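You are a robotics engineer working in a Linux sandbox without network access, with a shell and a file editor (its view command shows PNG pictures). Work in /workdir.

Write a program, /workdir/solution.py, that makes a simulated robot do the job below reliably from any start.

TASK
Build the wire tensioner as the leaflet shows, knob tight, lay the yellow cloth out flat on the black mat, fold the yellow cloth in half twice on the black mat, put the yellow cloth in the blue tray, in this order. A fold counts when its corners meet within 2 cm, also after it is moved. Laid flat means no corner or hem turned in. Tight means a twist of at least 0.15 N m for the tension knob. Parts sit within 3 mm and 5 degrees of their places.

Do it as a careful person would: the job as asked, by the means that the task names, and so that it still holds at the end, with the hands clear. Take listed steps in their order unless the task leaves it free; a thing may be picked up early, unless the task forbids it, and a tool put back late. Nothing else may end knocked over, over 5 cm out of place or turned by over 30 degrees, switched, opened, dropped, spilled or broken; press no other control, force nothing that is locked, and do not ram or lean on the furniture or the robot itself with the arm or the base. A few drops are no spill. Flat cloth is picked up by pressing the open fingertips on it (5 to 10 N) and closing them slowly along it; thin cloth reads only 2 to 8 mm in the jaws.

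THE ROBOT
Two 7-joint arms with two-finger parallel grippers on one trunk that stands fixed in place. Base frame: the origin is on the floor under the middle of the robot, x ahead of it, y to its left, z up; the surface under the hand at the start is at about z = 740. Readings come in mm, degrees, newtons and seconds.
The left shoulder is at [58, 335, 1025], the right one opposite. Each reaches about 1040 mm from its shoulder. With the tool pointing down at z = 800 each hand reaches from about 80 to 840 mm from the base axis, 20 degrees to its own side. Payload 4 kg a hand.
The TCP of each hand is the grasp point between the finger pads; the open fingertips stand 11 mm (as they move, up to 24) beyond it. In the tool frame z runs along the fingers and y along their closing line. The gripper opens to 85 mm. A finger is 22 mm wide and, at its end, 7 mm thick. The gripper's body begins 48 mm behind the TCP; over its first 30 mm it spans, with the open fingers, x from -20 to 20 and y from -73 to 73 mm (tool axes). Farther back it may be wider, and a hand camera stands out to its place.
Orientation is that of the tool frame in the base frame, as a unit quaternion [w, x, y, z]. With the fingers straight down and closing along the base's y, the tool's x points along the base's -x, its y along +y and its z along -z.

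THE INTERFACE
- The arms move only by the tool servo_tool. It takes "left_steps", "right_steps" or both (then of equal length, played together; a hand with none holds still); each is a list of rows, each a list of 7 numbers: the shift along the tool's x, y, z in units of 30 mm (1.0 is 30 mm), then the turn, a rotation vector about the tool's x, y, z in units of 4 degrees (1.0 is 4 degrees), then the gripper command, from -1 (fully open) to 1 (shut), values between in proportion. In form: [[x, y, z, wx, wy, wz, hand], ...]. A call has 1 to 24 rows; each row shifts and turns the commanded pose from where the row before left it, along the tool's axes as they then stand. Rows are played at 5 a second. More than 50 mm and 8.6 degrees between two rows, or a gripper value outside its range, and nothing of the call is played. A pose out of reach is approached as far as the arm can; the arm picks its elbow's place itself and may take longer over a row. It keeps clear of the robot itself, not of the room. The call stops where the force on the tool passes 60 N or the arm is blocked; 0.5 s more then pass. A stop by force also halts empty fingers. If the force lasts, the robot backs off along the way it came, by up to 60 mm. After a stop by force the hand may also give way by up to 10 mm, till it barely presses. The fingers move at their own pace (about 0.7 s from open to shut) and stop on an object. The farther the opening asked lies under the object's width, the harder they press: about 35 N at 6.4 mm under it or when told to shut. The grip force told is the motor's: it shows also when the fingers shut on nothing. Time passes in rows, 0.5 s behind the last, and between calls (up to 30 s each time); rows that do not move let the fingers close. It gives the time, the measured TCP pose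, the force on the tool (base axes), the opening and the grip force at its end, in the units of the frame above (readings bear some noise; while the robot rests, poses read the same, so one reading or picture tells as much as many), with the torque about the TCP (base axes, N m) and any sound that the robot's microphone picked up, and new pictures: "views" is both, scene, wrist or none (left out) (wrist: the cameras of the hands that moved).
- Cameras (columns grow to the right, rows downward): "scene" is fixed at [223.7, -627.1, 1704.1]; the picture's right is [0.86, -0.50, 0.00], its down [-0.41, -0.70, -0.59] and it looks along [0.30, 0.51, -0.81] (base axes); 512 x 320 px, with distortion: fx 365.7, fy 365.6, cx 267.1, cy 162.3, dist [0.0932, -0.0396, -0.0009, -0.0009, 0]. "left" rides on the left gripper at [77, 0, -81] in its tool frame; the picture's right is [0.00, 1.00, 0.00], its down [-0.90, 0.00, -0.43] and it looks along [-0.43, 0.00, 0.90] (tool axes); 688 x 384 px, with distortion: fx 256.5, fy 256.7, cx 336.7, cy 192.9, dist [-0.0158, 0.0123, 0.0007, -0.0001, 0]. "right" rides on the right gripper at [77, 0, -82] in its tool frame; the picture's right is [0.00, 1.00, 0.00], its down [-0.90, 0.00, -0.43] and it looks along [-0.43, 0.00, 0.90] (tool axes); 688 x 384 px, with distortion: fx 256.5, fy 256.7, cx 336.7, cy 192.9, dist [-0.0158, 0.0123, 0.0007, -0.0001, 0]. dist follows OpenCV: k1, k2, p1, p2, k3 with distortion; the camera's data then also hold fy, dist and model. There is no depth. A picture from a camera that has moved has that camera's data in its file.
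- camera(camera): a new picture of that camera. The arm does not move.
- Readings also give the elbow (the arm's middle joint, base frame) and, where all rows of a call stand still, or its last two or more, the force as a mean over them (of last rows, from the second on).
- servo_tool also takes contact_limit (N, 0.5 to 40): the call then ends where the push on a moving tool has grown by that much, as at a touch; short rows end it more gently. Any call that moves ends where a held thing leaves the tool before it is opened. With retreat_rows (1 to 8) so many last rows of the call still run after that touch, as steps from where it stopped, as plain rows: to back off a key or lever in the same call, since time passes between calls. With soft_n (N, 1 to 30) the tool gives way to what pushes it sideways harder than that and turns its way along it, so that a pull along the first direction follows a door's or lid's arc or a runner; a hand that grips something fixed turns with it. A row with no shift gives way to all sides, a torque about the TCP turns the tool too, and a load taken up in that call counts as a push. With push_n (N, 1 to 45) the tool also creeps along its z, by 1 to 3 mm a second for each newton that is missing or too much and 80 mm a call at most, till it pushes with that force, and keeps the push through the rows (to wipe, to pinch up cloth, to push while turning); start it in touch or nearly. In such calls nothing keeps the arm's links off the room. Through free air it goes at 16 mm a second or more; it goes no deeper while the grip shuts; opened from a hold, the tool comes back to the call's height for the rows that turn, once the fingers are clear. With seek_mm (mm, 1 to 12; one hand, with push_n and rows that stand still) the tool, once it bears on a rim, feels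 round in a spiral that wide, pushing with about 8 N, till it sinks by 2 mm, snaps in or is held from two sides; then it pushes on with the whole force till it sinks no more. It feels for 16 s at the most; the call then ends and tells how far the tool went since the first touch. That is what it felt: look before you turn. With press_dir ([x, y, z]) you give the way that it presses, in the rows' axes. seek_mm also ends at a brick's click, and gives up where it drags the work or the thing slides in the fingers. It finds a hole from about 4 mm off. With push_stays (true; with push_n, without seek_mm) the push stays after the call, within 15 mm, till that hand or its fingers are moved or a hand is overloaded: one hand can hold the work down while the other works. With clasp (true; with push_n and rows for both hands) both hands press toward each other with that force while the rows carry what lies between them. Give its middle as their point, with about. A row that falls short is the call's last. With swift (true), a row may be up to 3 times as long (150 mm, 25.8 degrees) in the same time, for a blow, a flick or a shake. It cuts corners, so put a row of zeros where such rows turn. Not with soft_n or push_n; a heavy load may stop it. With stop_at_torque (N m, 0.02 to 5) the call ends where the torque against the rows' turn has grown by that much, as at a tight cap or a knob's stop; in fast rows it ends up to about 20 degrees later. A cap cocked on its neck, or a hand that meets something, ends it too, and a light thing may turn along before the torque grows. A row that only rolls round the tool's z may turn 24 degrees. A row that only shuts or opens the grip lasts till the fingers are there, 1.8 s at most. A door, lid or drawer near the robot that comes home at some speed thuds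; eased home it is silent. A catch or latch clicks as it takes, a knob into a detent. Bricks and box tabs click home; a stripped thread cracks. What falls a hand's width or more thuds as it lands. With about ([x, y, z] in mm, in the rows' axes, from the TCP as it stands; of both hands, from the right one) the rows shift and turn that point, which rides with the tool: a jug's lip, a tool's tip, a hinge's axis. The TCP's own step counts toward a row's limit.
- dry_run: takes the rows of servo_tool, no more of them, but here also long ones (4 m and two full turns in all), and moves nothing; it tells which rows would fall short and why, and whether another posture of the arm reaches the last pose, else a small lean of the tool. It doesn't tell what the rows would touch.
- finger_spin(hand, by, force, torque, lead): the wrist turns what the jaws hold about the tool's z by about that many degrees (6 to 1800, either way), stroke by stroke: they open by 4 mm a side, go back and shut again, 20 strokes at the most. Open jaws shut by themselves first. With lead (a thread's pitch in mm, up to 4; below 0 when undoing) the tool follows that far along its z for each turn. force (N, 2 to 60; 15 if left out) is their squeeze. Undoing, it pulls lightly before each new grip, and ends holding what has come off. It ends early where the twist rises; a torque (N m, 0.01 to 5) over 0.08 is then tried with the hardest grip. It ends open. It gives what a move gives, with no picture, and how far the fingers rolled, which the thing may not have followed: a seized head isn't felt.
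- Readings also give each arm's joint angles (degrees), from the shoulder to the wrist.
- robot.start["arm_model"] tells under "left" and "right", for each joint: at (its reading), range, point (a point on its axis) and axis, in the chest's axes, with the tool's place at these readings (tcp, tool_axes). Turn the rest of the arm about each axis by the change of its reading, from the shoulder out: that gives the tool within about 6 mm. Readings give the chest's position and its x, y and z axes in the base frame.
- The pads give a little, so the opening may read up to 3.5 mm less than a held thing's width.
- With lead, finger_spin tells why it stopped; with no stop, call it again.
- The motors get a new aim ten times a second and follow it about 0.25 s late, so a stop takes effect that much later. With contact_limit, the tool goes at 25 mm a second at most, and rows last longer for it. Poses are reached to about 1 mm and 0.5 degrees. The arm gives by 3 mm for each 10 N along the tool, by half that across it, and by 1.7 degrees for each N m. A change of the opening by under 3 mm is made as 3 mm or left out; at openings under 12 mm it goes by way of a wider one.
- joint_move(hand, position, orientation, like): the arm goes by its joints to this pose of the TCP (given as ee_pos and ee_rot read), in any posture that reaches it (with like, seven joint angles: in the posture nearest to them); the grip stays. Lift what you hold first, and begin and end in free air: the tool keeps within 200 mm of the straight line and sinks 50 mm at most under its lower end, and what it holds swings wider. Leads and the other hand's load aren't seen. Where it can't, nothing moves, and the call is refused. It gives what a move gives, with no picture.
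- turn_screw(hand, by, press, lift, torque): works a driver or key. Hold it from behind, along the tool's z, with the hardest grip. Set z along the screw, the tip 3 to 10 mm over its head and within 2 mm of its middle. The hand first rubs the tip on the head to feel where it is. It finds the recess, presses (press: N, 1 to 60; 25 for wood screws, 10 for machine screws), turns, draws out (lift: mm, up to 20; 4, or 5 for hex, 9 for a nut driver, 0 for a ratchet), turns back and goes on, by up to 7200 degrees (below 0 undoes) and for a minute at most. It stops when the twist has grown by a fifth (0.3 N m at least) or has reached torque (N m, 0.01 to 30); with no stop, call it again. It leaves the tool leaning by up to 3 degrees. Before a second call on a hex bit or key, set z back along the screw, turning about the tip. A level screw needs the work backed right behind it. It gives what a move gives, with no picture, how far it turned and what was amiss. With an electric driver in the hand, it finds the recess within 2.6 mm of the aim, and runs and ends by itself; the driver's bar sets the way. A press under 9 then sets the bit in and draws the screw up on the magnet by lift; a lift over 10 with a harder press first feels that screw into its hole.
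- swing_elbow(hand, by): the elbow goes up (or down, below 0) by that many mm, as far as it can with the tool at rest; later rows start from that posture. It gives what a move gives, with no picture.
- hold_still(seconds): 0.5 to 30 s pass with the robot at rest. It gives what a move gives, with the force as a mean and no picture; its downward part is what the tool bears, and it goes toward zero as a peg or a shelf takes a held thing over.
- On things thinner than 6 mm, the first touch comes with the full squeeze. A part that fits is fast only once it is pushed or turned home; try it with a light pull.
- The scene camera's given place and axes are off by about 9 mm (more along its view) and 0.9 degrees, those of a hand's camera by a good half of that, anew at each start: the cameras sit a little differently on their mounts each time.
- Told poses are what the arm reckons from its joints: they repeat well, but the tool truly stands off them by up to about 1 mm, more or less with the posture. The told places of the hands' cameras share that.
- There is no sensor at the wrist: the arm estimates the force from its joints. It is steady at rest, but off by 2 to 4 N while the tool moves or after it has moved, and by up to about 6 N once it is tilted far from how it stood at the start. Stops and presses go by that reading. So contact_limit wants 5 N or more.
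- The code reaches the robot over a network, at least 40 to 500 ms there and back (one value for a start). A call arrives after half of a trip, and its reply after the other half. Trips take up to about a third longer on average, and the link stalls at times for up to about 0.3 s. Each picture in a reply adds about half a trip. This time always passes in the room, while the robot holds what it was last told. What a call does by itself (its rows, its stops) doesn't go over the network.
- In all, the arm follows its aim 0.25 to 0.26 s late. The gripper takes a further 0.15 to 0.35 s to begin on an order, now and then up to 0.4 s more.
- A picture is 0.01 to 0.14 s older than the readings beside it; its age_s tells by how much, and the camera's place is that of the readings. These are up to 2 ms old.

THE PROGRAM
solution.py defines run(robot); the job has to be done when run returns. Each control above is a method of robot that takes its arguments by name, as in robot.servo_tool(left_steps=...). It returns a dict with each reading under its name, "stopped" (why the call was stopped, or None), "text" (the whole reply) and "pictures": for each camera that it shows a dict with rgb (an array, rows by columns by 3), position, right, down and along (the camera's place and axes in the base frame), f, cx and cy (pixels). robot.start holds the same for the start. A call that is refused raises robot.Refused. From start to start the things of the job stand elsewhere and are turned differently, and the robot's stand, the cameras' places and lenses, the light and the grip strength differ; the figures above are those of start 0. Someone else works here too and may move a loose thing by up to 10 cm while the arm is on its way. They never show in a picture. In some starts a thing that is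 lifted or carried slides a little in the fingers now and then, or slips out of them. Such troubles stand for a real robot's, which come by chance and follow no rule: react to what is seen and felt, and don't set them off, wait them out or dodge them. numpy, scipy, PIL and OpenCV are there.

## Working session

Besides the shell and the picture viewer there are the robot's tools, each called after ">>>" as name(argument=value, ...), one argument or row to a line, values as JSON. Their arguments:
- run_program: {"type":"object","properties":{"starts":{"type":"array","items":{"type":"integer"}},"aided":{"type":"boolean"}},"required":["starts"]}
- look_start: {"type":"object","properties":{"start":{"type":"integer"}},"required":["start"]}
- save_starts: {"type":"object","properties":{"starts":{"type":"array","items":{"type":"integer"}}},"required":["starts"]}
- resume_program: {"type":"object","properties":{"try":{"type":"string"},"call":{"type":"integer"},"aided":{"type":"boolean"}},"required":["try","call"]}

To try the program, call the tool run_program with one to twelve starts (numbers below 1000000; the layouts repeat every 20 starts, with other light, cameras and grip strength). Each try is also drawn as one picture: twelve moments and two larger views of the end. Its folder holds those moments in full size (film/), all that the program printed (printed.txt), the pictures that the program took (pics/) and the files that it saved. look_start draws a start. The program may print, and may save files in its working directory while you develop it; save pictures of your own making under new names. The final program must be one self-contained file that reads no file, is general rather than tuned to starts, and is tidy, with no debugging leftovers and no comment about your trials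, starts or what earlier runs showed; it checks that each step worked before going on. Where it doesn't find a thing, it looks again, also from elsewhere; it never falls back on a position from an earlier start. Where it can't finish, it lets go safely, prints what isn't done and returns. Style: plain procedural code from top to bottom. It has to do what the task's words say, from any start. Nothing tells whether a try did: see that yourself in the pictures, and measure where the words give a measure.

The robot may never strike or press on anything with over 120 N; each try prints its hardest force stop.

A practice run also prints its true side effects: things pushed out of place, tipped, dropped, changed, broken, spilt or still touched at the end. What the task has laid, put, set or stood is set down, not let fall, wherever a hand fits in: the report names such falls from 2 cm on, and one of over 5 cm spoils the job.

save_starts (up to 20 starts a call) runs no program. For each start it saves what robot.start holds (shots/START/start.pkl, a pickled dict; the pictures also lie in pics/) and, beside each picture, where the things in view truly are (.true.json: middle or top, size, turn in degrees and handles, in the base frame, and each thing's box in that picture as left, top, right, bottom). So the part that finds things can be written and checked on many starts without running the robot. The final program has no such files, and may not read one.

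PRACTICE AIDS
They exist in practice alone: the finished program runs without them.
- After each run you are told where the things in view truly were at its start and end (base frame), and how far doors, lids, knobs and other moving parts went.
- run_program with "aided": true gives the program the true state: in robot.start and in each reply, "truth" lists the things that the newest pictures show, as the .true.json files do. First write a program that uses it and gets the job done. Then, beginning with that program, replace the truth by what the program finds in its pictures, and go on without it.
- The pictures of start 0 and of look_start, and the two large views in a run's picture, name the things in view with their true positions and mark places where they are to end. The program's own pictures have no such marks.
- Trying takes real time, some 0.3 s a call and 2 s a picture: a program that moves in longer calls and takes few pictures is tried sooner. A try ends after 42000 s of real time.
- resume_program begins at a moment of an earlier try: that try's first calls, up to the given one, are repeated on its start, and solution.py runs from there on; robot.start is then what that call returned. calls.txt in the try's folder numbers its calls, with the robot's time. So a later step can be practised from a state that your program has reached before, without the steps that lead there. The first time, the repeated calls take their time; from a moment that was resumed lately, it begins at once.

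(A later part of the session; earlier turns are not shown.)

>>> run_program(
  starts=[146,147,148,151,152,153,154,155,156,157,158,159],
  aided=true,
)

```text
start 146: the program ran to its end; ended at 2339 s after 1129 calls; force stops 0; side effects: none; picture: runs/124_start146/film.png
truly, at the start (base frame, mm): tensioner foot middle [398.0, -208.0, 791.0], turned -16.0 degrees; pressure disc middle [503.0, -187.0, 744.0], turned 84.0 degrees; felt pad middle [689.0, -307.0, 745.0], turned 39.0 degrees; felt pad middle [697.0, -168.0, 745.0], turned -150.0 degrees; pressure disc middle [487.0, -309.0, 744.0], turned 32.0 degrees; buffer sleeve middle [622.0, -183.0, 751.0], turned 45.0 degrees; thrust collar middle [594.0, -267.0, 744.0], turned -107.0 degrees; tension knob middle [392.0, -325.0, 748.0], turned 127.0 degrees; yellow cloth middle [707.0, 457.0, 760.0], its own corners [[755.0, 522.0, 781.0], [644.0, 546.0, 745.0], [632.0, 393.0, 776.0], [748.0, 373.0, 745.0]], 24% lying open; black mat top [545.0, 100.0, 742.0], turned -90.0 degrees; tray top [474.0, 465.0, 744.0], turned -95.0 degrees; blue tray middle [474.0, 465.0, 752.0], turned -95.0 degrees; white tub middle [706.0, 458.0, 760.0], turned -95.0 degrees
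truly, at the end (base frame, mm): tensioner foot middle [398.0, -207.0, 791.0], turned -21.0 degrees; pressure disc middle [398.0, -207.0, 794.0], turned 30.0 degrees; tension knob middle [398.0, -207.0, 837.0], turned 83.0 degrees; yellow cloth middle [541.0, 115.0, 745.0], its own corners [[650.0, 294.0, 743.0], [399.0, 283.0, 743.0], [399.0, -53.0, 743.0], [655.0, -17.0, 743.0]], 91% lying open; black mat top [545.0, 100.0, 742.0], turned -90.0 degrees; tray top [472.0, 463.0, 744.0], turned -95.0 degrees; blue tray middle [472.0, 463.0, 752.0], turned -95.0 degrees
Not done: lay the cloth out flat, fold the cloth twice, put the cloth in the tray (time cap).

start 147: the program ran to its end; ended at 260 s after 182 calls; force stops 0; side effects: none; picture: runs/124_start147/film.png
truly, at the start (base frame, mm): tensioner foot middle [486.0, -234.0, 791.0], turned 132.0 degrees; pressure disc middle [556.0, -361.0, 744.0], turned -122.0 degrees; felt pad middle [447.0, -463.0, 745.0], turned -173.0 degrees; felt pad middle [431.0, -367.0, 745.0], turned 151.0 degrees; pressure disc middle [716.0, -202.0, 744.0], turned 176.0 degrees; buffer sleeve middle [775.0, -232.0, 751.0], turned 165.0 degrees; thrust collar middle [585.0, -472.0, 744.0], turned -74.0 degrees; tension knob middle [659.0, -416.0, 748.0], turned 99.0 degrees; yellow cloth middle [771.0, 382.0, 760.0], its own corners [[839.0, 426.0, 781.0], [742.0, 486.0, 745.0], [679.0, 347.0, 776.0], [781.0, 289.0, 745.0]], 24% lying open; black mat top [595.0, 50.0, 742.0], turned -90.0 degrees; tray top [502.0, 408.0, 744.0], turned -91.0 degrees; blue tray middle [502.0, 408.0, 752.0], turned -91.0 degrees
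truly, at the end (base frame, mm): tensioner foot middle [486.0, -234.0, 791.0], turned 132.0 degrees; pressure disc middle [486.0, -234.0, 784.0], turned -124.0 degrees; felt pad middle [486.0, -234.0, 775.0], turned -173.0 degrees; felt pad middle [531.0, -280.0, 751.0], turned 149.0 degrees; pressure disc middle [486.0, -234.0, 766.0], turned 176.0 degrees; buffer sleeve middle [775.0, -232.0, 751.0], turned 165.0 degrees; thrust collar middle [585.0, -472.0, 744.0], turned -74.0 degrees; tension knob middle [659.0, -416.0, 748.0], turned 99.0 degrees; yellow cloth middle [771.0, 382.0, 760.0], its own corners [[839.0, 426.0, 781.0], [742.0, 486.0, 745.0], [679.0, 347.0, 776.0], [781.0, 289.0, 745.0]], 24% lying open; black mat top [595.0, 50.0, 742.0], turned -90.0 degrees; tray top [502.0, 408.0, 744.0], turned -91.0 degrees; blue tray middle [502.0, 408.0, 752.0], turned -91.0 degrees
Not done: build the tensioner, lay the cloth out flat, fold the cloth twice, put the cloth in the tray (the pressure disc could not be found and picked up).

start 148: the program ran to its end; ended at 655 s after 525 calls; force stops 0; side effects: none; picture: runs/124_start148/film.png
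truly, at the start (base frame, mm): tensioner foot middle [299.0, -270.0, 791.0], turned 57.0 degrees; pressure disc middle [535.0, -383.0, 744.0], turned -142.0 degrees; felt pad middle [616.0, -297.0, 745.0], turned -73.0 degrees; felt pad middle [419.0, -187.0, 746.0], turned 84.0 degrees; pressure disc middle [333.0, -376.0, 744.0], turned -38.0 degrees; buffer sleeve middle [493.0, -266.0, 751.0], turned 159.0 degrees; thrust collar middle [358.0, -438.0, 744.0], turned 125.0 degrees; tension knob middle [493.0, -190.0, 748.0], turned 89.0 degrees; yellow cloth middle [733.0, 326.0, 760.0], its own corners [[756.0, 404.0, 781.0], [643.0, 388.0, 745.0], [684.0, 240.0, 776.0], [799.0, 261.0, 745.0]], 25% lying open; black mat top [445.0, 50.0, 742.0], turned -90.0 degrees; tray top [369.0, 403.0, 744.0], turned -91.0 degrees; blue tray middle [369.0, 403.0, 752.0], turned -91.0 degrees; white tub middle [731.0, 327.0, 760.0], turned -75.0 degrees
truly, at the end (base frame, mm): tensioner foot middle [300.0, -270.0, 791.0], turned 57.0 degrees; pressure disc middle [300.0, -270.0, 794.0], turned -137.0 degrees; felt pad middle [299.0, -270.0, 775.0], turned -78.0 degrees; felt pad middle [300.0, -270.0, 785.0], turned 78.0 degrees; pressure disc middle [299.0, -270.0, 766.0], turned -47.0 degrees; buffer sleeve middle [300.0, -270.0, 809.0], turned 157.0 degrees; thrust collar middle [300.0, -270.0, 824.0], turned 122.0 degrees; tension knob middle [367.0, -217.0, 756.0], turned -92.0 degrees; yellow cloth middle [733.0, 326.0, 760.0], its own corners [[756.0, 404.0, 781.0], [643.0, 388.0, 745.0], [684.0, 240.0, 776.0], [799.0, 261.0, 745.0]], 25% lying open; black mat top [445.0, 50.0, 742.0], turned -90.0 degrees; tray top [369.0, 403.0, 744.0], turned -91.0 degrees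; blue tray middle [369.0, 403.0, 752.0], turned -91.0 degrees
Not done: build the tensioner, lay the cloth out flat, fold the cloth twice, put the cloth in the tray (the tension knob could not be found and picked up).

start 151: the program ran to its end; ended at 2322 s after 1182 calls; force stops 0; side effects: none; picture: runs/124_start151/film.png
truly, at the start (base frame, mm): tensioner foot middle [377.0, -185.0, 793.0], turned 1.0 degrees; pressure disc middle [500.0, -486.0, 744.0], turned 14.0 degrees; felt pad middle [464.0, -330.0, 745.0], turned 40.0 degrees; felt pad middle [308.0, -296.0, 745.0], turned -94.0 degrees; pressure disc middle [470.0, -114.0, 746.0], turned 4.0 degrees; buffer sleeve middle [507.0, -191.0, 751.0], turned 63.0 degrees; thrust collar middle [348.0, -447.0, 744.0], turned 102.0 degrees; tension knob middle [540.0, -365.0, 748.0], turned 173.0 degrees; yellow cloth middle [688.0, 352.0, 760.0], its own corners [[736.0, 417.0, 781.0], [624.0, 439.0, 745.0], [613.0, 286.0, 776.0], [730.0, 268.0, 745.0]], 25% lying open; black mat top [445.0, 50.0, 742.0], turned -90.0 degrees; tray top [378.0, 431.0, 744.0], turned -87.0 degrees; white tub middle [687.0, 353.0, 760.0], turned -95.0 degrees; blue tray middle [378.0, 431.0, 752.0], turned -87.0 degrees
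truly, at the end (base frame, mm): tensioner foot middle [378.0, -184.0, 793.0], turned 2.0 degrees; pressure disc middle [378.0, -185.0, 795.0], turned 56.0 degrees; felt pad middle [378.0, -184.0, 786.0], turned 62.0 degrees; felt pad middle [378.0, -184.0, 776.0], turned -82.0 degrees; pressure disc middle [378.0, -184.0, 767.0], turned 16.0 degrees; buffer sleeve middle [378.0, -185.0, 810.0], turned 69.0 degrees; tension knob middle [378.0, -186.0, 838.0], turned 167.0 degrees; yellow cloth middle [455.0, 75.0, 752.0], its own corners [[304.0, -27.0, 745.0], [422.0, 19.0, 743.0], [614.0, 181.0, 743.0], [447.0, 131.0, 743.0]], 48% lying open; black mat top [445.0, 50.0, 742.0], turned -90.0 degrees; tray top [377.0, 430.0, 744.0], turned -87.0 degrees; blue tray middle [377.0, 430.0, 752.0], turned -87.0 degrees; white tub middle [685.0, 353.0, 760.0], turned -96.0 degrees
Not done: lay the cloth out flat, fold the cloth twice, put the cloth in the tray (time cap).

start 152: the program ran to its end; ended at 2332 s after 1197 calls; force stops 0; side effects: none; picture: runs/124_start152/film.png
truly, at the start (base frame, mm): tensioner foot middle [411.0, -223.0, 791.0], turned -16.0 degrees; pressure disc middle [368.0, -351.0, 744.0], turned -94.0 degrees; felt pad middle [426.0, -445.0, 745.0], turned -41.0 degrees; felt pad middle [451.0, -338.0, 745.0], turned -40.0 degrees; pressure disc middle [633.0, -401.0, 744.0], turned -124.0 degrees; buffer sleeve middle [563.0, -366.0, 751.0], turned 67.0 degrees; thrust collar middle [556.0, -221.0, 744.0], turned -55.0 degrees; tension knob middle [513.0, -309.0, 748.0], turned 173.0 degrees; yellow cloth middle [759.0, 366.0, 760.0], its own corners [[759.0, 447.0, 781.0], [655.0, 400.0, 745.0], [736.0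, 269.0, 776.0], [841.0, 322.0, 745.0]], 25% lying open; black mat top [495.0, 50.0, 742.0], turned -90.0 degrees; tray top [417.0, 417.0, 744.0], turned -96.0 degrees
truly, at the end (base frame, mm): yellow cloth middle [519.0, 62.0, 744.0], its own corners [[354.0, 215.0, 743.0], [361.0, -81.0, 743.0], [680.0, -84.0, 743.0], [666.0, 198.0, 745.0]], 95% lying open; black mat top [495.0, 50.0, 742.0], turned -90.0 degrees; tray top [417.0, 421.0, 744.0], turned -96.0 degrees; blue tray middle [417.0, 421.0, 752.0], turned -96.0 degrees
Not done: lay the cloth out flat, fold the cloth twice, put the cloth in the tray (time cap).

start 153: the program ran to its end; ended at 2115 s after 1113 calls; force stops 0; side effects: none; picture: runs/124_start153/film.png
truly, at the start (base frame, mm): tensioner foot middle [551.0, -276.0, 791.0], turned 122.0 degrees; pressure disc middle [424.0, -169.0, 744.0], turned 81.0 degrees; felt pad middle [355.0, -140.0, 745.0], turned -130.0 degrees; felt pad middle [510.0, -389.0, 745.0], turned 39.0 degrees; pressure disc middle [271.0, -157.0, 744.0], turned 4.0 degrees; buffer sleeve middle [372.0, -198.0, 751.0], turned 7.0 degrees; thrust collar middle [437.0, -300.0, 744.0], turned -31.0 degrees; tension knob middle [420.0, -361.0, 748.0], turned -113.0 degrees; yellow cloth middle [720.0, 406.0, 760.0], its own corners [[746.0, 483.0, 781.0], [632.0, 470.0, 745.0], [669.0, 321.0, 776.0], [785.0, 339.0, 745.0]], 24% lying open; black mat top [445.0, 100.0, 742.0], turned -90.0 degrees; tray top [371.0, 449.0, 744.0], turned -98.0 degrees; blue tray middle [371.0, 449.0, 752.0], turned -98.0 degrees; white tub middle [719.0, 406.0, 760.0], turned -77.0 degrees; tensioner leaflet middle [780.0, -209.0, 873.0], turned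 -99.0 degrees
truly, at the end (base frame, mm): tensioner foot middle [546.0, -278.0, 791.0], turned 129.0 degrees; pressure disc middle [546.0, -278.0, 794.0], turned 54.0 degrees; felt pad middle [546.0, -279.0, 775.0], turned -126.0 degrees; felt pad middle [546.0, -278.0, 785.0], turned 50.0 degrees; pressure disc middle [546.0, -278.0, 766.0], turned 14.0 degrees; buffer sleeve middle [546.0, -279.0, 809.0], turned 16.0 degrees; tension knob middle [546.0, -278.0, 837.0], turned -140.0 degrees; yellow cloth middle [377.0, 452.0, 751.0], its own corners [[304.0, 377.0, 750.0], [308.0, 382.0, 748.0], [307.0, 377.0, 746.0], [313.0, 376.0, 745.0]], 25% lying open; black mat top [445.0, 100.0, 742.0], turned -90.0 degrees; tray top [369.0, 447.0, 744.0], turned -97.0 degrees; blue tray middle [369.0, 447.0, 752.0], turned -97.0 degrees

start 154: the program ran to its end; ended at 110 s after 62 calls; force stops 0; side effects: none; picture: runs/124_start154/film.png
truly, at the start (base frame, mm): tensioner foot middle [469.0, -342.0, 791.0], turned -137.0 degrees; pressure disc middle [577.0, -414.0, 744.0], turned 88.0 degrees; felt pad middle [513.0, -531.0, 745.0], turned 113.0 degrees; felt pad middle [735.0, -361.0, 745.0], turned 47.0 degrees; pressure disc middle [594.0, -339.0, 744.0], turned -137.0 degrees; buffer sleeve middle [679.0, -408.0, 751.0], turned -51.0 degrees; thrust collar middle [675.0, -245.0, 744.0], turned 8.0 degrees; tension knob middle [735.0, -263.0, 748.0], turned -120.0 degrees; yellow cloth middle [756.0, 369.0, 760.0], its own corners [[794.0, 441.0, 781.0], [679.0, 446.0, 745.0], [692.0, 293.0, 776.0], [810.0, 292.0, 745.0]], 25% lying open; black mat top [595.0, 0.0, 742.0], turned -90.0 degrees; tray top [526.0, 374.0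, 744.0], turned -86.0 degrees; blue tray middle [526.0, 374.0, 752.0], turned -86.0 degrees; white tub middle [755.0, 370.0, 760.0], turned -86.0 degrees
truly, at the end (base frame, mm): tensioner foot middle [469.0, -342.0, 791.0], turned -137.0 degrees; pressure disc middle [577.0, -414.0, 744.0], turned 88.0 degrees; felt pad middle [513.0, -531.0, 745.0], turned 113.0 degrees; felt pad middle [735.0, -361.0, 745.0], turned 47.0 degrees; pressure disc middle [594.0, -339.0, 744.0], turned -137.0 degrees; buffer sleeve middle [679.0, -408.0, 751.0], turned -51.0 degrees; thrust collar middle [675.0, -245.0, 744.0], turned 8.0 degrees; tension knob middle [735.0, -263.0, 748.0], turned -120.0 degrees; yellow cloth middle [756.0, 369.0, 760.0], its own corners [[794.0, 441.0, 781.0], [679.0, 446.0, 745.0], [692.0, 293.0, 776.0], [810.0, 292.0, 745.0]], 25% lying open; black mat top [595.0, 0.0, 742.0], turned -90.0 degrees; tray top [526.0, 374.0, 744.0], turned -86.0 degrees; blue tray middle [526.0, 374.0, 752.0], turned -86.0 degrees
Not done: build the tensioner, lay the cloth out flat, fold the cloth twice, put the cloth in the tray (the tensioner's foot was not found).

start 155: the program ran to its end; ended at 1908 s after 903 calls; force stops 0; side effects: none; picture: runs/124_start155/film.png
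truly, at the start (base frame, mm): tensioner foot middle [311.0, -273.0, 793.0], turned -67.0 degrees; pressure disc middle [297.0, -438.0, 744.0], turned 42.0 degrees; felt pad middle [401.0, -449.0, 745.0], turned 71.0 degrees; felt pad middle [575.0, -293.0, 745.0], turned -100.0 degrees; pressure disc middle [495.0, -333.0, 744.0], turned -114.0 degrees; buffer sleeve middle [505.0, -233.0, 751.0], turned -129.0 degrees; thrust collar middle [410.0, -293.0, 744.0], turned -27.0 degrees; tension knob middle [604.0, -419.0, 748.0], turned 144.0 degrees; yellow cloth middle [691.0, 329.0, 760.0], its own corners [[744.0, 391.0, 781.0], [634.0, 421.0, 745.0], [612.0, 269.0, 776.0], [727.0, 243.0, 745.0]], 24% lying open; black mat top [445.0, 0.0, 742.0], turned -90.0 degrees; tray top [378.0, 378.0, 744.0], turned -87.0 degrees; blue tray middle [378.0, 378.0, 752.0], turned -87.0 degrees; white tub middle [690.0, 330.0, 760.0], turned -99.0 degrees
truly, at the end (base frame, mm): tensioner foot middle [312.0, -272.0, 793.0], turned -66.0 degrees; pressure disc middle [312.0, -273.0, 795.0], turned 45.0 degrees; felt pad middle [312.0, -272.0, 776.0], turned 71.0 degrees; felt pad middle [312.0, -272.0, 786.0], turned -96.0 degrees; pressure disc middle [312.0, -272.0, 767.0], turned -113.0 degrees; buffer sleeve middle [312.0, -272.0, 810.0], turned -126.0 degrees; tension knob middle [312.0, -273.0, 838.0], turned 116.0 degrees; yellow cloth middle [387.0, 386.0, 750.0], its own corners [[324.0, 298.0, 747.0], [326.0, 301.0, 745.0], [330.0, 304.0, 756.0], [322.0, 301.0, 747.0]], 27% lying open; black mat top [445.0, 0.0, 742.0], turned -90.0 degrees; tray top [377.0, 377.0, 744.0], turned -87.0 degrees; blue tray middle [377.0, 377.0, 752.0], turned -87.0 degrees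; white tub middle [689.0, 331.0, 760.0], turned -99.0 degrees

start 156: the program ran to its end; ended at 2312 s after 1202 calls; force stops 0; side effects: none; picture: runs/124_start156/film.png
truly, at the start (base frame, mm): tensioner foot middle [290.0, -242.0, 793.0], turned -170.0 degrees; pressure disc middle [613.0, -270.0, 744.0], turned 158.0 degrees; felt pad middle [445.0, -384.0, 745.0], turned -32.0 degrees; felt pad middle [276.0, -416.0, 745.0], turned 69.0 degrees; pressure disc middle [490.0, -249.0, 744.0], turned 120.0 degrees; buffer sleeve middle [577.0, -331.0, 751.0], turned 101.0 degrees; thrust collar middle [549.0, -277.0, 744.0], turned -5.0 degrees; tension knob middle [386.0, -297.0, 748.0], turned 92.0 degrees; yellow cloth middle [632.0, 363.0, 760.0], its own corners [[704.0, 399.0, 781.0], [615.0, 470.0, 745.0], [536.0, 339.0, 776.0], [630.0, 269.0, 745.0]], 25% lying open; black mat top [445.0, 0.0, 742.0], turned -90.0 degrees; tray top [358.0, 389.0, 744.0], turned -95.0 degrees; tensioner leaflet middle [788.0, -414.0, 873.0], turned -83.0 degrees; blue tray middle [358.0, 389.0, 752.0], turned -95.0 degrees
truly, at the end (base frame, mm): tensioner foot middle [290.0, -239.0, 793.0], turned -169.0 degrees; pressure disc middle [290.0, -239.0, 795.0], turned 156.0 degrees; felt pad middle [290.0, -238.0, 776.0], turned -30.0 degrees; pressure disc middle [290.0, -238.0, 767.0], turned 115.0 degrees; buffer sleeve middle [290.0, -239.0, 810.0], turned 91.0 degrees; tension knob middle [290.0, -240.0, 838.0], turned 51.0 degrees; yellow cloth middle [500.0, 22.0, 745.0], its own corners [[542.0, 206.0, 745.0], [530.0, 203.0, 744.0], [598.0, -129.0, 744.0], [597.0, -125.0, 747.0]], 52% lying open; black mat top [445.0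, 0.0, 742.0], turned -90.0 degrees; tray top [355.0, 385.0, 744.0], turned -94.0 degrees; blue tray middle [355.0, 385.0, 752.0], turned -94.0 degrees; white tub middle [631.0, 365.0, 760.0], turned -122.0 degrees
Not done: fold the cloth twice, put the cloth in the tray (time cap).

start 157: the program ran to its end; ended at 354 s after 223 calls; force stops 0; side effects: none; picture: runs/124_start157/film.png
truly, at the start (base frame, mm): tensioner foot middle [304.0, -254.0, 793.0], turned -117.0 degrees; pressure disc middle [509.0, -240.0, 744.0], turned 166.0 degrees; felt pad middle [461.0, -403.0, 745.0], turned 151.0 degrees; felt pad middle [374.0, -502.0, 745.0], turned 114.0 degrees; pressure disc middle [359.0, -368.0, 744.0], turned 151.0 degrees; buffer sleeve middle [528.0, -341.0, 751.0], turned -96.0 degrees; thrust collar middle [570.0, -413.0, 744.0], turned -173.0 degrees; tension knob middle [478.0, -315.0, 748.0], turned -139.0 degrees; yellow cloth middle [632.0, 329.0, 760.0], its own corners [[674.0, 398.0, 781.0], [561.0, 411.0, 745.0], [564.0, 257.0, 776.0], [681.0, 249.0, 745.0]], 24% lying open; black mat top [445.0, 0.0, 742.0], turned -90.0 degrees; tray top [356.0, 356.0, 744.0], turned -87.0 degrees; blue tray middle [356.0, 356.0, 752.0], turned -87.0 degrees; white tub middle [631.0, 330.0, 760.0], turned -90.0 degrees
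truly, at the end (base frame, mm): tensioner foot middle [304.0, -255.0, 793.0], turned -117.0 degrees; pressure disc middle [304.0, -255.0, 785.0], turned 168.0 degrees; felt pad middle [291.0, -319.0, 751.0], turned 166.0 degrees; pressure disc middle [304.0, -254.0, 767.0], turned 158.0 degrees; buffer sleeve middle [390.0, -132.0, 752.0], turned -11.0 degrees; thrust collar middle [570.0, -413.0, 744.0], turned -173.0 degrees; tension knob middle [478.0, -315.0, 748.0], turned -139.0 degrees; yellow cloth middle [632.0, 329.0, 760.0], its own corners [[674.0, 398.0, 781.0], [561.0, 411.0, 745.0], [564.0, 257.0, 776.0], [681.0, 249.0, 745.0]], 24% lying open; black mat top [445.0, 0.0, 742.0], turned -90.0 degrees; tray top [356.0, 356.0, 744.0], turned -87.0 degrees; blue tray middle [356.0, 356.0, 752.0], turned -87.0 degrees; white tub middle [631.0, 330.0, 760.0], turned -90.0 degrees
Not done: build the tensioner, lay the cloth out flat, fold the cloth twice, put the cloth in the tray (the buffer sleeve could not be found and picked up).

start 158: the program ran to its end; ended at 2091 s after 1041 calls; force stops 0; side effects: none; picture: runs/124_start158/film.png
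truly, at the start (base frame, mm): tensioner foot middle [370.0, -182.0, 791.0], turned 68.0 degrees; pressure disc middle [404.0, -379.0, 744.0], turned 67.0 degrees; felt pad middle [647.0, -147.0, 745.0], turned -157.0 degrees; felt pad middle [656.0, -221.0, 745.0], turned 103.0 degrees; pressure disc middle [505.0, -141.0, 744.0], turned -20.0 degrees; buffer sleeve middle [511.0, -238.0, 751.0], turned -123.0 degrees; thrust collar middle [559.0, -203.0, 744.0], turned 25.0 degrees; tension knob middle [510.0, -309.0, 748.0], turned -134.0 degrees; yellow cloth middle [691.0, 430.0, 760.0], its own corners [[734.0, 499.0, 781.0], [621.0, 513.0, 745.0], [622.0, 360.0, 776.0], [739.0, 350.0, 745.0]], 25% lying open; black mat top [495.0, 100.0, 742.0], turned -90.0 degrees; tray top [417.0, 484.0, 744.0], turned -91.0 degrees; blue tray middle [417.0, 484.0, 752.0], turned -91.0 degrees; white tub middle [690.0, 431.0, 760.0], turned -91.0 degrees
truly, at the end (base frame, mm): tensioner foot middle [372.0, -182.0, 791.0], turned 69.0 degrees; pressure disc middle [372.0, -181.0, 794.0], turned 61.0 degrees; tension knob middle [372.0, -182.0, 837.0], turned 175.0 degrees; yellow cloth middle [421.0, 491.0, 751.0], its own corners [[358.0, 409.0, 745.0], [361.0, 410.0, 747.0], [365.0, 406.0, 750.0], [370.0, 409.0, 752.0]], 25% lying open; black mat top [495.0, 100.0, 742.0], turned -90.0 degrees; tray top [417.0, 484.0, 744.0], turned -91.0 degrees; blue tray middle [417.0, 484.0, 752.0], turned -91.0 degrees; white tub middle [687.0, 432.0, 760.0], turned -92.0 degrees

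start 159: the program ran to its end; ended at 1928 s after 914 calls; force stops 0; side effects: none; picture: runs/124_start159/film.png
truly, at the start (base frame, mm): tensioner foot middle [384.0, -288.0, 791.0], turned -42.0 degrees; pressure disc middle [331.0, -391.0, 744.0], turned 88.0 degrees; felt pad middle [546.0, -353.0, 745.0], turned -71.0 degrees; felt pad middle [337.0, -467.0, 745.0], turned -81.0 degrees; pressure disc middle [633.0, -472.0, 744.0], turned 1.0 degrees; buffer sleeve middle [452.0, -411.0, 751.0], turned -80.0 degrees; thrust collar middle [487.0, -337.0, 744.0], turned -123.0 degrees; tension knob middle [501.0, -258.0, 748.0], turned 170.0 degrees; yellow cloth middle [621.0, 359.0, 760.0], its own corners [[642.0, 438.0, 781.0], [530.0, 418.0, 745.0], [576.0, 271.0, 776.0], [690.0, 296.0, 745.0]], 24% lying open; black mat top [445.0, 0.0, 742.0], turned -90.0 degrees; tray top [368.0, 369.0, 744.0], turned -86.0 degrees; blue tray middle [368.0, 369.0, 752.0], turned -86.0 degrees
truly, at the end (base frame, mm): tensioner foot middle [384.0, -287.0, 791.0], turned -42.0 degrees; pressure disc middle [384.0, -287.0, 766.0], turned 90.0 degrees; pressure disc middle [384.0, -287.0, 794.0], turned 0.0 degrees; tension knob middle [384.0, -287.0, 837.0], turned 132.0 degrees; yellow cloth middle [374.0, 368.0, 751.0], its own corners [[320.0, 279.0, 745.0], [321.0, 281.0, 747.0], [322.0, 283.0, 750.0], [322.0, 284.0, 754.0]], 25% lying open; tray top [364.0, 362.0, 744.0], turned -86.0 degrees; blue tray middle [364.0, 362.0, 752.0], turned -86.0 degrees; white tub middle [619.0, 360.0, 760.0], turned -74.0 degrees
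```

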